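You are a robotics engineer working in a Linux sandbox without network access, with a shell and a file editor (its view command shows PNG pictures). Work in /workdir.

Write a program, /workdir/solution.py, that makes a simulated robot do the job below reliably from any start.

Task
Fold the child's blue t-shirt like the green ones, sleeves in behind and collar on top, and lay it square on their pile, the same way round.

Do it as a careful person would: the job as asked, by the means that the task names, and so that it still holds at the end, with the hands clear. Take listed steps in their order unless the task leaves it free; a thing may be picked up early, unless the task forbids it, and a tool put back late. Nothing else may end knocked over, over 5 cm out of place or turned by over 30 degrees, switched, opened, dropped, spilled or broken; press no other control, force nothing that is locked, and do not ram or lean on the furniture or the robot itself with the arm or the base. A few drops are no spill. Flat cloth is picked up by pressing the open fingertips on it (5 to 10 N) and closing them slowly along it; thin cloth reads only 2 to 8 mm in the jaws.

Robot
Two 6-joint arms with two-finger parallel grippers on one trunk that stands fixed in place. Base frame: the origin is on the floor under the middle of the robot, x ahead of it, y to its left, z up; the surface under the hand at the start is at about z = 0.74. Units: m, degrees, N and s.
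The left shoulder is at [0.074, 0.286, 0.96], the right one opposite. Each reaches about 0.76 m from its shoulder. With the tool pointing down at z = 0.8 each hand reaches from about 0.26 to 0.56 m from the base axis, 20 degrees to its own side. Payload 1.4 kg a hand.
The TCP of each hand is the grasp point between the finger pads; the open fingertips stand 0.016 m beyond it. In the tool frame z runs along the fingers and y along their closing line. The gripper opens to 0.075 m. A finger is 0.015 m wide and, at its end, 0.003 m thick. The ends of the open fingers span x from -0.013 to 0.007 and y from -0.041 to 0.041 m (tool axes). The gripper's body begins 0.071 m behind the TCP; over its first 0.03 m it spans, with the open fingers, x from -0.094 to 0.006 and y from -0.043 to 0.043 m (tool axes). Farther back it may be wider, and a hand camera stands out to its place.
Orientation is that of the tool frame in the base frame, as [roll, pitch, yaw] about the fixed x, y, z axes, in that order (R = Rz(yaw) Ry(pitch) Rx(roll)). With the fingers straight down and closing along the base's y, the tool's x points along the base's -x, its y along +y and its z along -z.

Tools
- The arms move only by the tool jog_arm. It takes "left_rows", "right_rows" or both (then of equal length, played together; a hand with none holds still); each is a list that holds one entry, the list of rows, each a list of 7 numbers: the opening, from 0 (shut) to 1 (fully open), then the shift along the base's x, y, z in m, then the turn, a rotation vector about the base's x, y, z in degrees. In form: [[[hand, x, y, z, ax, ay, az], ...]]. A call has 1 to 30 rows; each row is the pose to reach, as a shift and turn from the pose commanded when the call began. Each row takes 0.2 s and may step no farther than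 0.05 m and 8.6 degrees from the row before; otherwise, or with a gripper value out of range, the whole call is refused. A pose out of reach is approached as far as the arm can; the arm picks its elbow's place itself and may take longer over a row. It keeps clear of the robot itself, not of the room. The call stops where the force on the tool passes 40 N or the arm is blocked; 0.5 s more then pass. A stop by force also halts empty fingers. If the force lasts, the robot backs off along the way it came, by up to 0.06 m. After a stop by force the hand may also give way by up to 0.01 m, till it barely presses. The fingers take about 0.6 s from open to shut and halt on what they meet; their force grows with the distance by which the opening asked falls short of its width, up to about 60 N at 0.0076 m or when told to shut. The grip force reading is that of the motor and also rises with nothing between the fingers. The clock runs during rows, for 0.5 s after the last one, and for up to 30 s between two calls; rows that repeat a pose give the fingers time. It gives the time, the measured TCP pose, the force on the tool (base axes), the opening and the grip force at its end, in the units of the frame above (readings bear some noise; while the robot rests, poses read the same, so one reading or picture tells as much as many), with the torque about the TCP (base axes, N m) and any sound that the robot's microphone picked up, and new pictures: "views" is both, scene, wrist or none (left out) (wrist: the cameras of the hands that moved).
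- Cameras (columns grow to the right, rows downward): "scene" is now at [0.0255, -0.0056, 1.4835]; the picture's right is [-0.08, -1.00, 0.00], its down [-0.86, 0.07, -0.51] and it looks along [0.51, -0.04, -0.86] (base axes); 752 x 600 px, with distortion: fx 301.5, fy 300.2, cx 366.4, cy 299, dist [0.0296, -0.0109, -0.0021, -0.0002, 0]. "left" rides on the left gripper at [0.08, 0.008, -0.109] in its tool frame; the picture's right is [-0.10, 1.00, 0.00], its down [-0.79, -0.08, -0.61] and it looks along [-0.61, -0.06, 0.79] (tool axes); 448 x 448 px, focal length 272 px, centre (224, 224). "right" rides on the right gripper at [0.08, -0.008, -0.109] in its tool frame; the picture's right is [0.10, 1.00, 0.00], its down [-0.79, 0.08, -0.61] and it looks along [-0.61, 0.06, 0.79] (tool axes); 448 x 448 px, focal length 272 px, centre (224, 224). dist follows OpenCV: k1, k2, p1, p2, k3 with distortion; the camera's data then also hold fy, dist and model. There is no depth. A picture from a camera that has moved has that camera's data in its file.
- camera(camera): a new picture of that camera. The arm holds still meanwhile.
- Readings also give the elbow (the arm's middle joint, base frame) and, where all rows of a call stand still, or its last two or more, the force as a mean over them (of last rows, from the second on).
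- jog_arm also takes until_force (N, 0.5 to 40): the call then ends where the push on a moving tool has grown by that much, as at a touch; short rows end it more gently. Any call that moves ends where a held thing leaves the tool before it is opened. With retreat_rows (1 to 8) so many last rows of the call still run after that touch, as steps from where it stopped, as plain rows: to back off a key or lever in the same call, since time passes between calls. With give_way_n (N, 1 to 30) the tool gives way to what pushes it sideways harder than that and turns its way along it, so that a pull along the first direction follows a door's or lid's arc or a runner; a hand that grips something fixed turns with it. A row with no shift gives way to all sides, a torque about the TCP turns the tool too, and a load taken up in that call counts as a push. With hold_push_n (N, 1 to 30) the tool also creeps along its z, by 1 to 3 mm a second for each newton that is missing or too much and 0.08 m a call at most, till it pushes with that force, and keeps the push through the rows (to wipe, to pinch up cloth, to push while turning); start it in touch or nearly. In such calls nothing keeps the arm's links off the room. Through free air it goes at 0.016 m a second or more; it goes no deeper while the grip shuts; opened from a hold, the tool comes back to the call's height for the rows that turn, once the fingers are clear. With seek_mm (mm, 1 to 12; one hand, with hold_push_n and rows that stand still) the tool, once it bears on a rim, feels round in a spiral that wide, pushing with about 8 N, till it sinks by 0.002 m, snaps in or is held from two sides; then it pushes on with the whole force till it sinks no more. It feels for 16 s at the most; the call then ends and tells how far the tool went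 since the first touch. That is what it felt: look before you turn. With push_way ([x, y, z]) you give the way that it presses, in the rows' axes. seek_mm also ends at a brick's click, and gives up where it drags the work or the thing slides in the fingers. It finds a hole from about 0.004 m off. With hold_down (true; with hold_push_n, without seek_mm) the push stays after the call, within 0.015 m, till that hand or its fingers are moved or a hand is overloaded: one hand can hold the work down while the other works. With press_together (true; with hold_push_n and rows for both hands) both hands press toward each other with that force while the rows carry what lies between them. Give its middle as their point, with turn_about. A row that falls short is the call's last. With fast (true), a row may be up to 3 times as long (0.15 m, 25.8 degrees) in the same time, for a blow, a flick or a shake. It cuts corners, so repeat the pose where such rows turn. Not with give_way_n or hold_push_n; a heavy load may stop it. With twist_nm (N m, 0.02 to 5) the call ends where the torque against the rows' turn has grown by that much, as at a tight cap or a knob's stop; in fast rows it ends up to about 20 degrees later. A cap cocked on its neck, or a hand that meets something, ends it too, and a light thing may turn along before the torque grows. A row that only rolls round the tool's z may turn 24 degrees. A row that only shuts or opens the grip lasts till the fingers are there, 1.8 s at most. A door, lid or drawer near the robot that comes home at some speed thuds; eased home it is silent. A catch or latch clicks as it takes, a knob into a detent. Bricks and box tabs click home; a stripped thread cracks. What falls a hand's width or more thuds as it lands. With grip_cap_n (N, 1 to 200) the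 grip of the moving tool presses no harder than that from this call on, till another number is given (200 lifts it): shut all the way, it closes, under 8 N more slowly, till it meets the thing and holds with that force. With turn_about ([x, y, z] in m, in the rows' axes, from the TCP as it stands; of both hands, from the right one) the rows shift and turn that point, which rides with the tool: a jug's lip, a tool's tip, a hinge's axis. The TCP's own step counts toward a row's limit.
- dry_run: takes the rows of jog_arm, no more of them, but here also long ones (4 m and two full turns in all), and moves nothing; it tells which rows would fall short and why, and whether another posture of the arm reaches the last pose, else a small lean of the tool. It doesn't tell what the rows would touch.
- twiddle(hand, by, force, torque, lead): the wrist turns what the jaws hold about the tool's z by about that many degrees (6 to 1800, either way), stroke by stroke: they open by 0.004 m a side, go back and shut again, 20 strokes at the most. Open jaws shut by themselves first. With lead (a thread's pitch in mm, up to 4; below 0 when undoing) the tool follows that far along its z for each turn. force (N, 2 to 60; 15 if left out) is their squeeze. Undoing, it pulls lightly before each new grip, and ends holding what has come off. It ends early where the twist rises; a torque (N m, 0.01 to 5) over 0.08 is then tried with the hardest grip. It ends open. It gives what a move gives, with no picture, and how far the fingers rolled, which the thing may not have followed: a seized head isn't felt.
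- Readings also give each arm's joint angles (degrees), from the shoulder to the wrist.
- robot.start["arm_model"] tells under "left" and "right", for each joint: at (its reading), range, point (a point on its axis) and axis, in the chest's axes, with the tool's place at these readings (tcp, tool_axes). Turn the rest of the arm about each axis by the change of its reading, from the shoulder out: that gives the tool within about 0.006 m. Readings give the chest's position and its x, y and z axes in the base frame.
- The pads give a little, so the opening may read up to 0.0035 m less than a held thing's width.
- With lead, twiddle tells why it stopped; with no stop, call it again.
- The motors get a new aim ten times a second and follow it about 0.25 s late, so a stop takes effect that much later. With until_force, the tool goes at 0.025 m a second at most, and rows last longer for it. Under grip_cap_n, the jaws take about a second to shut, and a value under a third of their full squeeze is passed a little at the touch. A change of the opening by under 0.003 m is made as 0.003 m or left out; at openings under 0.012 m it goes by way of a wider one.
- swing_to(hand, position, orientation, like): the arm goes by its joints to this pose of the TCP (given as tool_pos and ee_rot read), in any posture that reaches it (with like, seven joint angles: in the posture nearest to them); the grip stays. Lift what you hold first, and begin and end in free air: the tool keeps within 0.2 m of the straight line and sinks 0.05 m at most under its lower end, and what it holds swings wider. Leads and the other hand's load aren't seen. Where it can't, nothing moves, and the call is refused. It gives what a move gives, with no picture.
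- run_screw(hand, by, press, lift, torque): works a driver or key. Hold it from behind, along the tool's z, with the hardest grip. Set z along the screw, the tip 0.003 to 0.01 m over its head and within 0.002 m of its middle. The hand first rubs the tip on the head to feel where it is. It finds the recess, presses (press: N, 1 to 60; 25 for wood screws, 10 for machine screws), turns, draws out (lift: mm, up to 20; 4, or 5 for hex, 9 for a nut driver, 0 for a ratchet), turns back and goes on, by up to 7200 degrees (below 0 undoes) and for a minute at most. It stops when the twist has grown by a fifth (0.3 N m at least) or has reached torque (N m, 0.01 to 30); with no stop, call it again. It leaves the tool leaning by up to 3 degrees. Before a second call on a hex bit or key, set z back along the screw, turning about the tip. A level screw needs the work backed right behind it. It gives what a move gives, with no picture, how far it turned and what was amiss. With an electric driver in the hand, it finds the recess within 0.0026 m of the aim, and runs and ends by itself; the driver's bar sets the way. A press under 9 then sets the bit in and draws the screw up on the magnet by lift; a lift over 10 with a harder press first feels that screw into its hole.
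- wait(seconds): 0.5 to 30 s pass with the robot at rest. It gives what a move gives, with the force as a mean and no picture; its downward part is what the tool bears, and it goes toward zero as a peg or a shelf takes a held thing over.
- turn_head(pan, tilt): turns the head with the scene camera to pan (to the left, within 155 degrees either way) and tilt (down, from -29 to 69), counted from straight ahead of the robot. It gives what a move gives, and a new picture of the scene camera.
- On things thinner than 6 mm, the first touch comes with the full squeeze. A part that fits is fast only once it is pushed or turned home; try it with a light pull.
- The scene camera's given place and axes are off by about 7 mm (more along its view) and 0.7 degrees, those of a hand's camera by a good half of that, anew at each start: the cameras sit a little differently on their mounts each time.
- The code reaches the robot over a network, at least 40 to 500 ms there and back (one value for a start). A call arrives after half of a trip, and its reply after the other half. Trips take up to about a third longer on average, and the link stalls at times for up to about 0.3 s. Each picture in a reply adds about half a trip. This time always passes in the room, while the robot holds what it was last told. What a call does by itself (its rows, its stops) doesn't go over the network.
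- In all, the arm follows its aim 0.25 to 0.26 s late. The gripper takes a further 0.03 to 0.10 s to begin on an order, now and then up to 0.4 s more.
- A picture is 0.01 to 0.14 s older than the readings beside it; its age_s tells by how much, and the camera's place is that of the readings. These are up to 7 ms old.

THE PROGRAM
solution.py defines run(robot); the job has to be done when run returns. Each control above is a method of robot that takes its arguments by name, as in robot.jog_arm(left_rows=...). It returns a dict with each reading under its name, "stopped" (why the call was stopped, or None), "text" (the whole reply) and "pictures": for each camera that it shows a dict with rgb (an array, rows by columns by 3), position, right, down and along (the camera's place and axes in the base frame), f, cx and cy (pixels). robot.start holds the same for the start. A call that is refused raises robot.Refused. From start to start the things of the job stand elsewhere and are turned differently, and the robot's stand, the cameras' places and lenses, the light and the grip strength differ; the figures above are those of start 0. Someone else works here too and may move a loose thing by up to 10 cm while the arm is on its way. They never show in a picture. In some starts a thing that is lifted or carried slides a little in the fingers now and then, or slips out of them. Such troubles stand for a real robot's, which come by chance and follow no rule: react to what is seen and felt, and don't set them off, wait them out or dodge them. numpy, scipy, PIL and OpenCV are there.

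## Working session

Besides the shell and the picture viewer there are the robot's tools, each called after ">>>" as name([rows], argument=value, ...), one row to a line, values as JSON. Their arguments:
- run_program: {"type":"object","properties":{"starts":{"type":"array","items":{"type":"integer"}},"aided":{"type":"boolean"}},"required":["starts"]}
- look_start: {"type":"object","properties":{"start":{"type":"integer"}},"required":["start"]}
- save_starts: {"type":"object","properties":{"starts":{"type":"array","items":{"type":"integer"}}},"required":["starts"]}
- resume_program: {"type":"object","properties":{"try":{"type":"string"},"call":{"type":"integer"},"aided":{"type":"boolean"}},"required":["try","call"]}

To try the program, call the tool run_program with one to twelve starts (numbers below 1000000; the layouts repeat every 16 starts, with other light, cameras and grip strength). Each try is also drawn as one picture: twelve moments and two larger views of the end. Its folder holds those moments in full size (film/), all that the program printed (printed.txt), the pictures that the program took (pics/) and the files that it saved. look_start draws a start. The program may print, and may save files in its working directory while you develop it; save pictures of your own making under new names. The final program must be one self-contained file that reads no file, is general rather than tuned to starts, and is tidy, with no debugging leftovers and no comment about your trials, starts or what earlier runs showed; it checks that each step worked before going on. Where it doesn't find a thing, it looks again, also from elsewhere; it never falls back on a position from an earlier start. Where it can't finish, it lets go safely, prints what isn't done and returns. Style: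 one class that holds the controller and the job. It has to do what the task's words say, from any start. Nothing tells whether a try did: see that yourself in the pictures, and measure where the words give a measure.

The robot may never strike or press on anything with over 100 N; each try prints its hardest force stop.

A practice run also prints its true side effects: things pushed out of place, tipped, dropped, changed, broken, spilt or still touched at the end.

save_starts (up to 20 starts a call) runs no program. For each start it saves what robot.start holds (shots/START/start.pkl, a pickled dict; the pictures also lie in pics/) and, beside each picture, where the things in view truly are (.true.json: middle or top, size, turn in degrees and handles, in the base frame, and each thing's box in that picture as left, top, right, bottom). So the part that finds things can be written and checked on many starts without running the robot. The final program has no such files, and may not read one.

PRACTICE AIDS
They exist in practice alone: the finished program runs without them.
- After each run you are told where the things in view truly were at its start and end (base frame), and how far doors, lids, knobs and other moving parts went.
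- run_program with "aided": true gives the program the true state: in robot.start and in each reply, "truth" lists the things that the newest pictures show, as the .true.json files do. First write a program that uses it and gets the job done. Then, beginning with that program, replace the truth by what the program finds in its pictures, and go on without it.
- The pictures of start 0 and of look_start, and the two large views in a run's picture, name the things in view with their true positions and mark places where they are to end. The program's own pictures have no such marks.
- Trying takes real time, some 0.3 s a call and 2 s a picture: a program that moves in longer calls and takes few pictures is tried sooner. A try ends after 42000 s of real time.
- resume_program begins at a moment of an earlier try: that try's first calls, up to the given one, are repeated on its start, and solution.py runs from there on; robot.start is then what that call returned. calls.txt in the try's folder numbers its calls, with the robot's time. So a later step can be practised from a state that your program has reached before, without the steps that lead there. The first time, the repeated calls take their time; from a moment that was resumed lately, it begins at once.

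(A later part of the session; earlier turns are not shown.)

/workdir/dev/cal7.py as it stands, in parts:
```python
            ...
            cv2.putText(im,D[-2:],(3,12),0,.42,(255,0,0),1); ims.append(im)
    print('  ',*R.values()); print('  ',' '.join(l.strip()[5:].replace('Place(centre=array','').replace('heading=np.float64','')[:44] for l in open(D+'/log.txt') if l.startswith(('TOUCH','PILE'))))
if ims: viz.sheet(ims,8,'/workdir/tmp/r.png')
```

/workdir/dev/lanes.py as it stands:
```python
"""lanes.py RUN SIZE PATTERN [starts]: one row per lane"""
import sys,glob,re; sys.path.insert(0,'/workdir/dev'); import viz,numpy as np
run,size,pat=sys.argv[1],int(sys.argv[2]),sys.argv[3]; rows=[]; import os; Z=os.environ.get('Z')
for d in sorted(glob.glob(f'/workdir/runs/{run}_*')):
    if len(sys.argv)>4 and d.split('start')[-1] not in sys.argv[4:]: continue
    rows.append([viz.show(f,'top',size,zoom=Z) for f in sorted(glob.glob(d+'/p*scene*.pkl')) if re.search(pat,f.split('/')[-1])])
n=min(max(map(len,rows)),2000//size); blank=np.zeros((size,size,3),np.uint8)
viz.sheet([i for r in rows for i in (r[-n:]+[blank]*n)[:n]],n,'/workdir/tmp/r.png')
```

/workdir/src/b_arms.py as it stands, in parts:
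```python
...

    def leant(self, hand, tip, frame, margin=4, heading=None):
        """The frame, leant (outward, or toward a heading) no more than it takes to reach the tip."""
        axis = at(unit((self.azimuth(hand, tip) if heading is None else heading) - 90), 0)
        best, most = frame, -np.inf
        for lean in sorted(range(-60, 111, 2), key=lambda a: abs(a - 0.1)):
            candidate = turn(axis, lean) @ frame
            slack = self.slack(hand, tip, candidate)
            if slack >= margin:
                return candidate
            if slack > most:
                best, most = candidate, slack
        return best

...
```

```bash
cd /workdir; cp -r src src_040; for d in runs/040_*; do echo "== $d"; grep -h "^RES\|^TURN_OVER\|FIT_FLAT\|IS_NEAT\|LIES_SQ\|Not done\|Traceback\|DRAG_IN\|^PUSH\|^FOLD_COLLAR" $d/log.txt | cut -c1-110 | sed 's/Place(centre=//g; s/heading=//g' | tr '\n' ';' | sed 's/TURN_OVER //g'; echo; done; Z=0.52 python dev/lanes.py 040 240 'fold_sides|work|stack' 64 66 67 68 71
```

```text
== runs/040_start64
RES left [1.4 0.7 0.1 0.3 1.6 7.  0.8 0.4 0.5 1.6];RES right [0.7 0.3 0.2 0.4 1.  2.1 0.2 0.6 0.5 1.2]; None; turned; laid;FIT_FLAT  (([0.29 , 0.032]), -3.7695441849339018, 0.821);FOLD_COLLAR  -1.72778313336147;IS_NEAT  True;LIES_SQUARE  True;PUSH_PILE [([ 0.496, -0.512]), 15.252)] ([ 0.496, -0.512]), 15.055);PUSH_PILE [([ 0.496, -0.512]), 15.252)] ([ 0.496, -0.512]), 15.790);
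== runs/040_start65
RES left [1.4 0.2 0.2 1.4 1.1 4.8 0.6 0.3 1.3 0.8];RES right [0.6 0.5 0.5 1.2 0.9 7.9 1.3 0.4 0.9 1.2]; None; None; turned; laid;FIT_FLAT  (([ 0.352, -0.4  ]), 34.60544048948186, 1.125); laid;FIT_FLAT  (([ 0.395, -0.432]), 42.28659712997524, 1.465); None; laid;Not done: the shirt is not folded, and not on the pile;
== runs/040_start66
RES left [1.1 0.2 0.4 0.5 1.6 9.5 0.2 0.5 0.7 0.9];RES right [ 1.5  0.3  0.2  0.8  1.1 11.1  1.1  1.   0.8  0.8]; None; turned; laid;FIT_FLAT  (([ 0.307, -0.003]), 0.6495861989560352, 1.035); laid;FIT_FLAT  (([ 0.31 , -0.013]), 2.9386738002402577, 0.688);FOLD_COLLAR  1.38275274126309;IS_NEAT  True;LIES_SQUARE  True;PUSH_PILE [([ 0.498, -0.492]), 8.763)] ([ 0.498, -0.492]), 8.296);
== runs/040_start67
RES left [1.  0.4 0.1 0.3 1.5 9.  0.4 0.7 0.8 1. ];RES right [1.4 0.2 0.1 0.6 1.8 6.7 0.3 0.5 0.8 0.7]; None; None; turned; laid;FIT_FLAT  (([ 0.299, -0.017]), 2.776037413705439, np.float32(0.6183876));FOLD_COLLAR  7.572971501759866;IS_NEAT  True;LIES_SQUARE  True;PUSH_PILE [([ 0.541, -0.326]), -8.346)] ([ 0.541, -0.326]), -3.950);PUSH_PILE [([ 0.541, -0.326]), -8.346)] ([ 0.519, -0.338]), -26.031);
== runs/040_start68
RES left [1.  0.2 0.4 0.3 1.5 8.  0.7 0.9 0.8 0.8];RES right [ 0.5  0.2  0.3  0.5  0.7 11.8  0.7  0.3  0.5  0.6]; None; turned; laid;FIT_FLAT  (([0.303, 0.006]), -0.39491714419712176, np.float32(0.6644738));FOLD_COLLAR  3.7746186346233372;IS_NEAT  True;LIES_SQUARE  True;PUSH_PILE [([ 0.5  , -0.295]), -3.192)] ([ 0.5  , -0.295]), -0.092);
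== runs/040_start69
RES left [ 1.1  0.5  0.2  0.3  1.7 11.2  0.5  0.4  0.5  0.7];RES right [0.5 0.2 0.2 0.3 1.3 7.3 0.5 0.2 0.6 0.6]; None; None; None; None; None; None; laid;Not done: the shirt is not folded, and not on the pile;Not done: the pile is not back in its place;
== runs/040_start71
RES left [0.6 0.6 0.3 0.6 0.8 1.7 1.4 0.4 1.1 1.6];RES right [1.2 0.5 0.2 0.3 1.1 1.8 0.3 0.9 0.2 1. ]; None; turned; laid;FIT_FLAT  (([0.287, 0.038]), -4.964550436903162, 1.178); laid;FIT_FLAT  (([ 0.279, -0.012]), 1.1164805612015132, 0.874);FOLD_COLLAR  0.3525581129938331;IS_NEAT  True;LIES_SQUARE  True;PUSH_PILE [([ 0.485, -0.357]), 1.862)] ([ 0.485, -0.357]), 3.772);PUSH_PILE [([ 0.485, -0.357]), 1.862)] ([ 0.484, -0.351]), 18.271);PUSH_PILE [([ 0.485, -0.357]), 1.862)] ([ 0.48 , -0.353]), 15.143);
== runs/040_start73
RES left [1.  0.4 0.3 0.5 1.4 9.  0.9 1.  0.9 1.1];RES right [ 0.8  0.3  0.1  0.3  0.6  5.8  0.8  1.1 21.5  0.5]; None; turned; laid;FIT_FLAT  (([0.29 , 0.025]), -2.9172789424325365, 0.678);FOLD_COLLAR  -0.8981451327898071;IS_NEAT  False;LIES_SQUARE  False;PUSH_PILE [([ 0.461, -0.376]), 0.378)] ([ 0.461, -0.376]), 0.379);PUSH_PILE [([ 0.461, -0.376]), 0.378)] ([ 0.418, -0.514]), -43.539);PUSH_PILE [([ 0.461, -0.376]), 0.378)] ([ 0.477, -0.391]), -7.366);PUSH_PILE [([ 0.461, -0.376]), 0.378)] ([ 0.461, -0.376]), -11.442);Not done: the shirt does not lie neat and square on the pile;
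== runs/040_start74
RES left [2.  0.3 0.3 1.6 2.1 7.9 0.9 0.7 1.2 1. ];RES right [0.6 0.6 0.3 0.5 1.4 9.8 0.4 0.5 0.5 0.8]; None; turned; laid;FIT_FLAT  (([ 0.278, -0.012]), 2.1296253554518607, np.float32(0.52931273));FOLD_COLLAR  6.042858333713269;IS_NEAT  True;LIES_SQUARE  True;PUSH_PILE [([ 0.459, -0.466]), 5.401)] ([ 0.459, -0.466]), 6.613);
== runs/040_start75
RES left [1.2 0.9 0.3 0.6 1.8 2.4 3.  0.6 1.1 0.9];RES right [0.7 0.4 0.1 0.4 1.1 1.3 0.1 0.4 0.2 1.5]; None; None; turned; laid;FIT_FLAT  (([ 0.298, -0.013]), 2.613962700941765, 0.928);FOLD_COLLAR  0.4618736369832277;IS_NEAT  True;LIES_SQUARE  True;PUSH_PILE [([ 0.418, -0.473]), 0.934)] ([ 0.418, -0.473]), 4.157);PUSH_PILE [([ 0.418, -0.473]), 0.934)] ([ 0.418, -0.474]), 2.023);
== runs/040_start76
RES left [ 1.4  1.   0.2  2.9  1.3 13.9  1.2  1.5  0.9  1.5];RES right [0.4 0.8 0.1 0.8 0.3 0.7 0.2 0.8 0.1 1.2]; None; turned; laid;FIT_FLAT  (([ 0.293, -0.027]), 5.80303919501291, np.float32(0.74130136));FOLD_COLLAR  8.332624289245928;IS_NEAT  True;LIES_SQUARE  True;PUSH_PILE [([ 0.542, -0.442]), -26.828)] ([ 0.542, -0.442]), -19.674;PUSH_PILE [([ 0.542, -0.442]), -26.828)] ([ 0.542, -0.442]), -33.865;
== runs/040_start78
RES left [0.1 0.4 0.6 0.7 0.3 1.1 1.2 0.9 1.2 1.6];RES right [ 1.5  0.9  0.3  2.   1.8 11.6  0.9  1.5  1.9  1. ]; None; turned; laid;FIT_FLAT  (([0.282, 0.051]), -6.001167019602944, np.float32(0.8208766));FOLD_COLLAR  -3.691304742603336;IS_NEAT  False;LIES_SQUARE  False;PUSH_PILE [([ 0.423, -0.475]), 11.132)] ([ 0.423, -0.475]), 6.974);PUSH_PILE [([ 0.423, -0.475]), 11.132)] ([ 0.424, -0.477]), 10.845);Not done: the shirt does not lie neat and square on the pile;
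```

View /workdir/tmp/r.png

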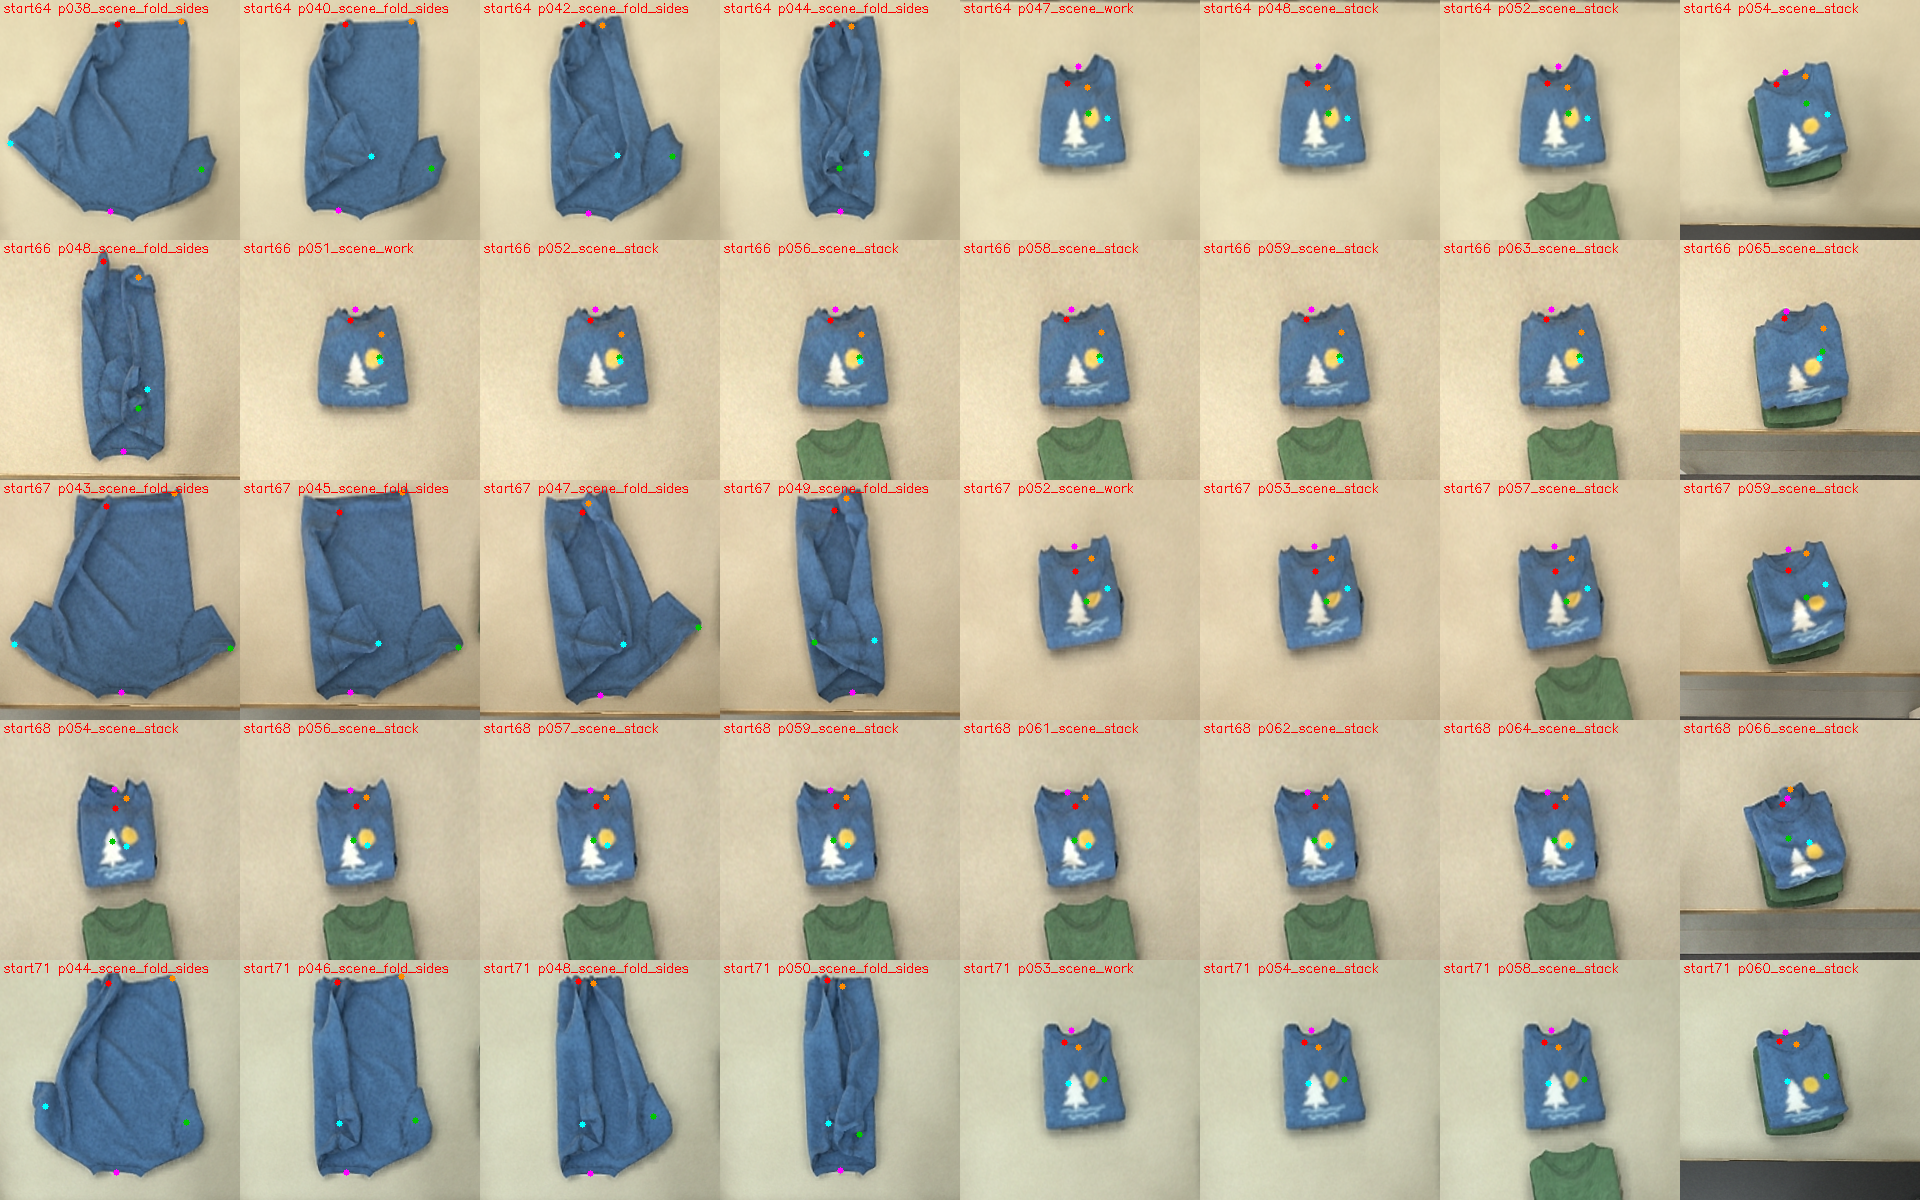

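```bash
cd /workdir && wc -l src/*.py && cat src/a_head.py src/b_arms.py
```

```text
  123 src/a_head.py
  261 src/b_arms.py
  222 src/c_sight.py
  147 src/d_fit.py
  175 src/e_spread.py
  131 src/f_fold.py
  208 src/g_pile.py
   65 src/h_job.py
    4 src/z_run.py
 1336 total
"""Folds the blue t-shirt and lays it on the pile of green ones."""
import itertools
import math
import re
from collections import namedtuple

import cv2
import numpy as np
from scipy.ndimage import map_coordinates
from scipy.optimize import least_squares
from scipy.spatial.transform import Rotation

HANDS = ("left", "right")
SIDE = {"left": 1, "right": -1}
OTHER = {"left": "right", "right": "left"}
ARM_BASE = {"left": np.array([0.06, 0.3]), "right": np.array([0.06, -0.3])}
PLATE = np.array([0.15, 0.41, 0.885])
TABLE = 0.74
PILE_TOP = TABLE + 0.042
UP = np.array([0.0, 0.0, 1.0])
FINGERTIP = np.array([-0.003, 0.0, 0.016])
WRIST = np.array([-0.044, 0.0, -0.1663])
JAW = 0.075
# Balls (tool frame, radius) that cover fingers, gripper body, wrist and hand camera.
HAND_BALLS = np.array([
    [-0.004, 0, 0.004, 0.018], [-0.02, 0, -0.04, 0.04], [-0.044, 0, -0.085, 0.06],
    [-0.044, 0, -0.13, 0.035], [-0.044, 0, -0.166, 0.04], [0.085, 0, -0.112, 0.022],
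    [0.04, 0, -0.12, 0.012]])
BODY_CORNERS = np.array([[x, y, -0.071] for x in (-0.094, 0.006) for y in (-0.043, 0.043)])

# The shirt lying flat, as (toward the hem, across). One half: neck point, sleeve top, sleeve bottom, armpit, hem corner.
HALF_PATTERN = np.array([[-0.21, 0.05], [-0.122, 0.236], [-0.038, 0.197], [-0.045, 0.152], [0.213, 0.15]])
PATTERN = np.r_[HALF_PATTERN, HALF_PATTERN[::-1] * [1, -1], [[-0.195, 0]]]
NECK, SLEEVE, CUFF, ARMPIT, HEM = ([k, 9 - k] for k in range(5))
FOLD_COST = 0.12
HANG = 1.19
# Length and width of a folded shirt, and how far from the middle the sides are folded to give that width.
FOLDED = np.array([0.229, 0.189])
SLEEVE_FOLD = 0.093
HEM_FOLD = 0.089
VIEWS = [(0, 58), (-25, 62), (25, 62), (0, 45)]
# Postures of the left hand, like those of the work, that are shown to the camera: x, y, heading and lean.
POSTURES = [(0.48, 0.45, 10, 0), (0.66, 0.4, -10, 45), (0.66, 0.28, -30, 45), (0.66, 0.25, -60, 50), (0.5, 0.08, -90, 30),
            (0.3, 0.04, -90, 45), (0.48, 0.1, -70, 0), (0.34, 0.24, -10, 0), (0.3, 0.34, -10, 15), (0.54, 0.28, 90, 30)]
TURNS = 10
ATTEMPTS = 5

# The middle of a folded shirt and the bearing of its collar.
Place = namedtuple("Place", "centre heading")


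def norm(v):
    return np.linalg.norm(v, axis=-1)


def unit(degrees):
    return np.array([math.cos(math.radians(degrees)), math.sin(math.radians(degrees))])


def axes(heading):
    """Columns along and across the heading."""
    return np.c_[unit(heading), unit(heading + 90)]


def bearing(v):
    return math.degrees(math.atan2(v[1], v[0]))


def wrap(degrees, period=360):
    return (degrees + period / 2) % period - period / 2


def at(p, z):
    return np.array([p[0], p[1], z])


def turn(axis, degrees):
    return cv2.Rodrigues(np.multiply(axis, math.radians(degrees)))[0]


def tool(heading=0.0, lean=0.0):
    """Fingers down, leant toward the heading and closing across it."""
    return turn(UP, heading) @ turn([0, 1, 0], -lean) @ np.diag([-1.0, 1, -1])


def project(cam, points):
    d = np.asarray(points, float) - cam["position"]
    z = np.maximum(d @ np.array(cam["along"]), 1e-3)
    x, y = d @ np.array(cam["right"]) / z, d @ np.array(cam["down"]) / z
    if "dist" in cam:
        k1, k2, p1, p2, k3 = cam["dist"]
        r2 = np.minimum(x * x + y * y, 4)
        g = 1 + k1 * r2 + k2 * r2 ** 2 + k3 * r2 ** 3
        x, y = (x * g + 2 * p1 * x * y + p2 * (r2 + 2 * x * x),
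                y * g + p1 * (r2 + 2 * y * y) + 2 * p2 * x * y)
    return np.stack([cam["cx"] + cam["f"] * x, cam["cy"] + cam.get("fy", cam["f"]) * y], -1)


def on_plane(cam, pixels, z):
    lens = np.array([[cam["f"], 0, cam["cx"]], [0, cam.get("fy", cam["f"]), cam["cy"]], [0, 0, 1.0]])
    xy = cv2.undistortPoints(np.asarray(pixels, float).reshape(-1, 1, 2), lens,
                             np.array(cam.get("dist", np.zeros(5)), float)).reshape(-1, 2)
    ray = xy[:, :1] * cam["right"] + xy[:, 1:] * cam["down"] + cam["along"]
    length = (z - cam["position"][2]) / np.minimum(ray[:, 2], -0.05)
    return (cam["position"] + ray * length[:, None])[:, :2]


class ShirtFolder:
    """Controller and job."""

    def __init__(self, robot):
        self.robot = robot
        self.reading = robot.start
        self.opening = {hand: 1.0 for hand in HANDS}
        self.joint_error = {hand: np.zeros(6) for hand in HANDS}
        self.camera_error = np.zeros(6)
        self.aim = {hand: self.pose(hand) for hand in HANDS}
        self.table = self.pile = self.home = self.cam = None
        self.origin = self.front = None
        self.heading = 0.0
        self.released = {hand: np.zeros(2) for hand in HANDS}
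        self.random = np.random.default_rng(0)

    # ---------------------------------------------------------------- arm model

    @staticmethod
    def azimuth(hand, p):
        return bearing(np.asarray(p)[:2] - ARM_BASE[hand])

    @staticmethod
    def joints(hand, tip, frame):
        """The six joint angles for a fingertip pose, and how far the arm is stretched."""
        x, y, z = (tip + frame @ (WRIST - FINGERTIP) - at(ARM_BASE[hand], 0.96)).tolist()
        swing = math.atan2(y, x)
        c, s = math.cos(swing), math.sin(swing)
        out, across, up = (np.array([[c, s, 0], [-s, c, 0], [0, 0, 1]]) @ frame).tolist()
        yaw, pitch = math.asin(max(-1, min(1, across[2]))), math.atan2(out[2], -up[2])
        c, s = math.cos(pitch), math.sin(pitch)
        roll = math.atan2(c * out[1] + s * up[1], -c * out[0] - s * up[0])
        r, h = math.hypot(x, y) - 0.02 - 0.074 * s, z + 0.074 * c
        stretch, upper, fore = math.hypot(r, h), 0.264, 0.2522
        d, line = max(0.05, min(stretch, upper + fore - 1e-6)), math.atan2(r, h)
        shoulder = line - math.acos((upper ** 2 + d * d - fore ** 2) / (2 * upper * d))
        elbow = line + math.acos((fore ** 2 + d * d - upper ** 2) / (2 * fore * d)) + 0.2402 - shoulder
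        return np.degrees([swing, shoulder, elbow, math.pi - pitch - shoulder - elbow, yaw, roll]), stretch

    def converted(self, hand, pose, way):
        """A pose as the motors read it turned into the true one (way 1), or the reverse (way -1)."""
        q = self.joints(hand, *pose[:2])[0] + way * self.joint_error[hand]
        slopes, lengths = np.radians([90, q[1], q[1] + q[2], q[1:4].sum()]) - [0, 0, 0.2402, 0], [0.02, 0.264, 0.2522, 0.074]
        frame = tool(q[0], 180 - q[1:4].sum()) @ turn([1, 0, 0], -q[4]) @ turn(UP, q[5])
        wrist = at(ARM_BASE[hand] + np.sin(slopes) @ lengths * unit(q[0]), 0.96 + np.cos(slopes) @ lengths)
        return wrist + frame @ (FINGERTIP - WRIST), frame, *pose[2:]

    def slack(self, hand, tip, frame):
        """About how many degrees a pose lies inside the arm's limits."""
        q, stretch = self.joints(hand, tip, frame)
        q, longest = q - self.joint_error[hand], 0.512 - 0.0007 * max(self.joint_error[hand][2], 0)
        return min((longest - stretch) * 500, 140 - abs(q[0]), 118 - q[1], q[1] + 88, 170 - q[2],
                   88 - abs(q[3]), 80 - abs(q[4]), 118 - abs(q[5]))

    def leant(self, hand, tip, frame, margin=4, heading=None):
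        """The frame, leant (outward, or toward a heading) no more than it takes to reach the tip."""
        axis = at(unit((self.azimuth(hand, tip) if heading is None else heading) - 90), 0)
        best, most = frame, -np.inf
        for lean in sorted(range(-60, 111, 2), key=lambda a: abs(a - 0.1)):
            candidate = turn(axis, lean) @ frame
            slack = self.slack(hand, tip, candidate)
            if slack >= margin:
                return candidate
            if slack > most:
                best, most = candidate, slack
        return best

    def balls(self, hand, tip, frame):
        """Balls that cover the hand and the arm."""
        q, _ = self.joints(hand, tip, frame)
        out = at(unit(q[0]), 0)

        def link(degrees):
            return out * np.sin(np.radians(degrees)) + UP * np.cos(np.radians(degrees))

        shoulder = at(ARM_BASE[hand], 0.96) + 0.02 * out
        elbow = shoulder + 0.264 * link(q[1])
        crook = elbow + 0.06 * link(q[1] + q[2] - 90)
        wrist = crook + 0.245 * link(q[1] + q[2])
        centres = tip + (HAND_BALLS[:, :3] - FINGERTIP) @ frame.T
        arm = [(centres[4] + 0.045 * link(q[1:4].sum() - 90), 0.04), (wrist, 0.048), (elbow, 0.05),
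               ((elbow + shoulder) / 2, 0.04)] + [(wrist + (crook - wrist) * k / 4, 0.04) for k in (1, 2, 3, 4)]
        return np.r_[np.c_[centres, HAND_BALLS[:, 3]], [[*centre, radius] for centre, radius in arm]]

    def clearance(self, poses):
        """The least room between the arms, the robot's mounting plate and the table."""
        left, right = (self.balls(hand, at(tip, max(tip[2], TABLE)), frame)
                       for hand, (tip, frame, *_) in {**self.aim, **poses}.items())
        both = np.r_[left[1:9], right[1:9]]
        arms = (norm(left[:, None, :3] - right[None, :, :3]) - left[:, None, 3] - right[None, :, 3]).min()
        plate = norm(np.maximum(np.abs(both[:, :3] - (PLATE[2] - 0.015) * UP) - at(PLATE, 0.015), 0)) - both[:, 3]
        rear = np.r_[left[4:9], right[4:9]]
        return min(arms - 0.02, plate.min(), (rear[:, 2] - rear[:, 3]).min() - TABLE)

    @staticmethod
    def nudged(tip, frame):
        """A tip in the air, shifted a little where the hand would graze the table or the mounting plate."""
        centres, radii = tip + (HAND_BALLS[2:, :3] - FINGERTIP) @ frame.T, HAND_BALLS[2:, 3]
        apart = norm(np.maximum(np.abs(centres[:, 1:] - [0, PLATE[2] - 0.015]) - [PLATE[1], 0.015], 0))
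        ahead = (PLATE[0] + np.sqrt(np.abs(radii ** 2 - apart ** 2)) - centres[:, 0])[apart < radii].max(initial=0)
        up = TABLE - (centres[2:, 2] - radii[2:]).min()
        return tip + np.clip([ahead, 0, up], 0, 0.02) * (tip[2] > TABLE + 0.005)

    # ---------------------------------------------------------------- moving

    def pose(self, hand):
        """Where the fingertips truly are, and the tool's frame."""
        frame = Rotation.from_euler("xyz", self.reading[hand + "_ee_rot"], degrees=True).as_matrix()
        return self.converted(hand, (self.reading[hand + "_tool_pos"] + frame @ FINGERTIP, frame), 1)

    def tip(self, hand):
        return self.pose(hand)[0]

    def holds(self, hand):
        return self.opening[hand] == 0 and 0.0008 < self.reading[hand + "_gripper_width"] < 0.025

    def between(self, hand, a, b, share):
        """A pose on the way from a to b; big turns go round the way that the wrist can."""
        change = Rotation.from_matrix(b[1] @ a[1].T).as_rotvec(degrees=True)
        if norm(change) > 90:
            ends = [self.joints(hand, *pose[:2])[0][5] for pose in (a, b)]
            middle = self.joints(hand, (a[0] + b[0]) / 2, turn(change, 0.5) @ a[1])[0][5]
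            if abs(middle - np.mean(ends)) > 100:
                change *= 1 - 360 / norm(change)
        return a[0] + (b[0] - a[0]) * share, turn(change, share) @ a[1], b[2]

    def rows(self, ways, step=0.044):
        """Cuts ways, lists of (tip, frame[, opening[, rows]]) for each hand, into reachable rows."""
        def count(a, b, shift, degrees):
            change = np.degrees(Rotation.from_matrix(b[1] @ a[1].T).magnitude())
            return math.ceil(max(norm(b[0] - a[0] - (b[1] - a[1]) @ FINGERTIP) / shift, change / degrees, 1))

        def split(a, b):
            if all(count(self.converted(hand, a[hand], -1), self.converted(hand, b[hand], -1), 0.0495, 8.5) == 1
                   for hand in ways):
                return [b]
            middle = {hand: self.between(hand, a[hand], b[hand], 0.5) for hand in ways}
            return split(a, middle) + split(middle, b)

        rows = [{hand: (*self.aim[hand], self.opening[hand]) for hand in ways}]
        for stage in zip(*ways.values()):
            start, goal, least = rows[-1], {}, 1
            for hand, (tip, frame, *more) in zip(ways, stage):
                opening = more[0] if more and more[0] is not None else start[hand][2]
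                goal[hand] = (np.asarray(tip, float), self.leant(hand, tip, frame, 2), opening)
                least = max([least] + more[1:])
            n = max([least] + [count(start[hand], goal[hand], step, 8) for hand in ways])
            for k in range(1, n + 1):
                row = {}
                for hand in ways:
                    tip, frame, opening = self.between(hand, start[hand], goal[hand], k / n)
                    frame = self.leant(hand, tip, frame, 1)
                    row[hand] = (self.nudged(tip, frame), frame, opening)
                rows += split(rows[-1], row)
        return rows[1:]

    def orders(self, rows):
        """The rows as the robot takes them."""
        orders = {}
        for hand in rows[0]:
            (tip0, frame0), table, last = self.converted(hand, self.aim[hand], -1), [], np.zeros(3)
            for tip, frame, opening in (self.converted(hand, row[hand], -1) for row in rows):
                change = Rotation.from_matrix(frame @ frame0.T).as_rotvec(degrees=True)
                last = change * (1 - 360 / norm(change)) if norm(change - last) > 180 else change
                table.append([float(opening), *(tip - tip0 - (frame - frame0) @ FINGERTIP).tolist(), *last.tolist()])
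            orders[hand + "_rows"] = [table]
        return orders

    def move(self, ways, step=0.044):
        """Plays the ways, less than half a turn in each call; tells whether the arms got through them."""
        rows = self.rows(ways, step)
        while rows:
            batch = list(itertools.takewhile(
                lambda row: all(np.trace(row[hand][1] @ self.aim[hand][1].T) > -0.9 for hand in row), rows[:30]))
            orders, rows = self.orders(batch), rows[len(batch):]
            for hand, (tip, frame, opening) in batch[-1].items():
                self.aim[hand], self.opening[hand] = (tip, frame), opening
            self.reading = self.robot.jog_arm(**orders)
            short = re.search(r"out of reach.*?row (\d+)", self.reading["text"])
            if self.reading["stopped"] or short and int(short[1]) < len(batch):
                for hand in ways:
                    self.aim[hand] = self.pose(hand)
                    if (width := self.reading[hand + "_gripper_width"]) > 0.012:
                        self.opening[hand] = min(1.0, width / JAW)
                return False
        return True

    @staticmethod
    def rest_pose(hand):
        return np.array([0.2, 0.55 * SIDE[hand], 0.98]), tool(60 * SIDE[hand], 10)

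    def way_to_rest(self, hand, tip, frame):
        high = max(tip[2] + 0.01, 0.87)
        middle, turned, _ = self.between(hand, (at(tip, high), frame, 0), (*self.rest_pose(hand), 0), 0.5)
        middle[0] = max(middle[0], 0.32)
        return [(at(tip, high), frame), (middle, turned), self.rest_pose(hand)]

    def rest(self, *hands):
        """Takes the hands up and out of the scene camera's view, one by one if they are in each other's way."""
        for group in [hands] + [[hand] for hand in hands] * 2:
            group = [hand for hand in group if norm(self.aim[hand][0] - self.rest_pose(hand)[0]) > 0.03]
            if group:
                self.move({hand: self.way_to_rest(hand, *self.aim[hand]) for hand in group})
        for hand in hands:
            if norm(self.tip(hand) - self.aim[hand][0]) > 0.006:
                self.aim[hand] = self.pose(hand)

    def is_free(self, ways):
        """Whether the arms can follow the ways without meeting the table, the robot or each other."""
        rows = self.rows(ways)
        if any(self.clearance(row) < -0.01 or min(self.slack(hand, *row[hand][:2]) for hand in row) < -1
               for row in rows):
            return False
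        stride = math.ceil(len(rows) / 29)
        sample = rows[stride - 1:-1:stride] + rows[-1:]
        try:
            return "fall short" not in self.robot.dry_run(**self.orders(sample))["text"]
        except self.robot.Refused:
            return False

    def grips(self, hand, p, closing, heading):
        """Poses that pinch at p with level fingertips, with their costs, best first.

        The jaws should close along the first bearing, and the hand should have the heading.
        """
        tip, found = at(p, TABLE), []
        for way, lean in itertools.product(self.azimuth(hand, p) + np.arange(-110, 111, 10), (0, 24)):
            frame = self.leant(hand, tip + 0.02 * UP, tool(way, lean), 5, way)
            camera = tip + frame @ (HAND_BALLS[5, :3] - FINGERTIP)
            if self.slack(hand, tip, frame) > 2 and camera[2] - HAND_BALLS[5, 3] > TABLE + 0.003:
                cost = abs(wrap(way + 90 - closing, 180)) + 0.3 * abs(wrap(way - heading)) + 40 * (1 + frame[2, 2])
                found.append((cost, (tip, frame)))
        return sorted(found, key=lambda grip: grip[0])

    def way_to(self, hand, tip, frame, opening):
        near, turned, _ = self.between(hand, (*self.aim[hand], opening), (tip, frame, opening), 0.8)
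        middle, halfway, _ = self.between(hand, (*self.aim[hand], opening), (tip, frame, opening), 0.45)
        high = max(0.89, tip[2] + 0.1)
        return [(np.maximum(middle, [0.32, -1, high]), halfway, opening),
                (np.maximum(near, [min(0.28, tip[0]), -1, high]), turned),
                (tip + 0.07 * UP, frame), (tip + 0.02 * UP, frame)]

    def pressed(self, hand, tip, push):
        """Where to aim so that the soft arm presses on the tip's place with about that force."""
        depth = push * norm(tip[:2] - ARM_BASE[hand]) / 170
        return tip - at(unit(self.azimuth(hand, tip)), 0) * (0.65 * depth + 0.004) + UP * (0.003 - depth)

    def can_pinch(self, poses, then):
        """Whether the hands can pinch at the poses and go on along their ways."""
        return self.is_free({hand: self.way_to(hand, tip, frame, 0.5) + [(self.pressed(hand, tip, 5), frame, None, 3)]
                             + then[hand] for hand, (tip, frame) in poses.items()})

    def pinch(self, poses, opening=0.5, push=5.0):
        """Presses the open fingertips on the cloth and shuts them slowly along it; tells whether all hands hold."""
        ways = {hand: self.way_to(hand, tip, frame, opening) for hand, (tip, frame) in poses.items()}
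        if not self.move(ways) or self.has_moved(self.blue):
            return False
        for hand, (tip, frame) in poses.items():
            widths = [opening] * 2 + [opening * max(k, 0) / 6 for k in range(6, -2, -1)]
            ways[hand] = [(self.pressed(hand, tip, 0), frame)] + [
                (self.pressed(hand, tip, push) + 0.0025 * UP * (k % 2), frame, width) for k, width in enumerate(widths)]
        return self.move(ways) and all(map(self.holds, poses))

    def carry(self, ways, step=0.044):
        """Moves what the hands hold; tells whether they got through with it."""
        return self.move(ways, step) and all(map(self.holds, ways))

    def let_go(self, sweeps, opening=0.22):
        """Opens a little, strokes the cloth's edge flat along each hand's sweep and goes to rest."""
        ways = {}
        for hand, sweep in sweeps.items():
            tip, frame = self.aim[hand]
            end = tip + at(sweep, 0.002)
            ways[hand] = [(tip, frame, opening, 2), (end, frame, None, 2)] + self.way_to_rest(hand, end, frame)
            self.released[hand] = tip[:2]
        self.move(ways)
        self.rest(*sweeps)
```

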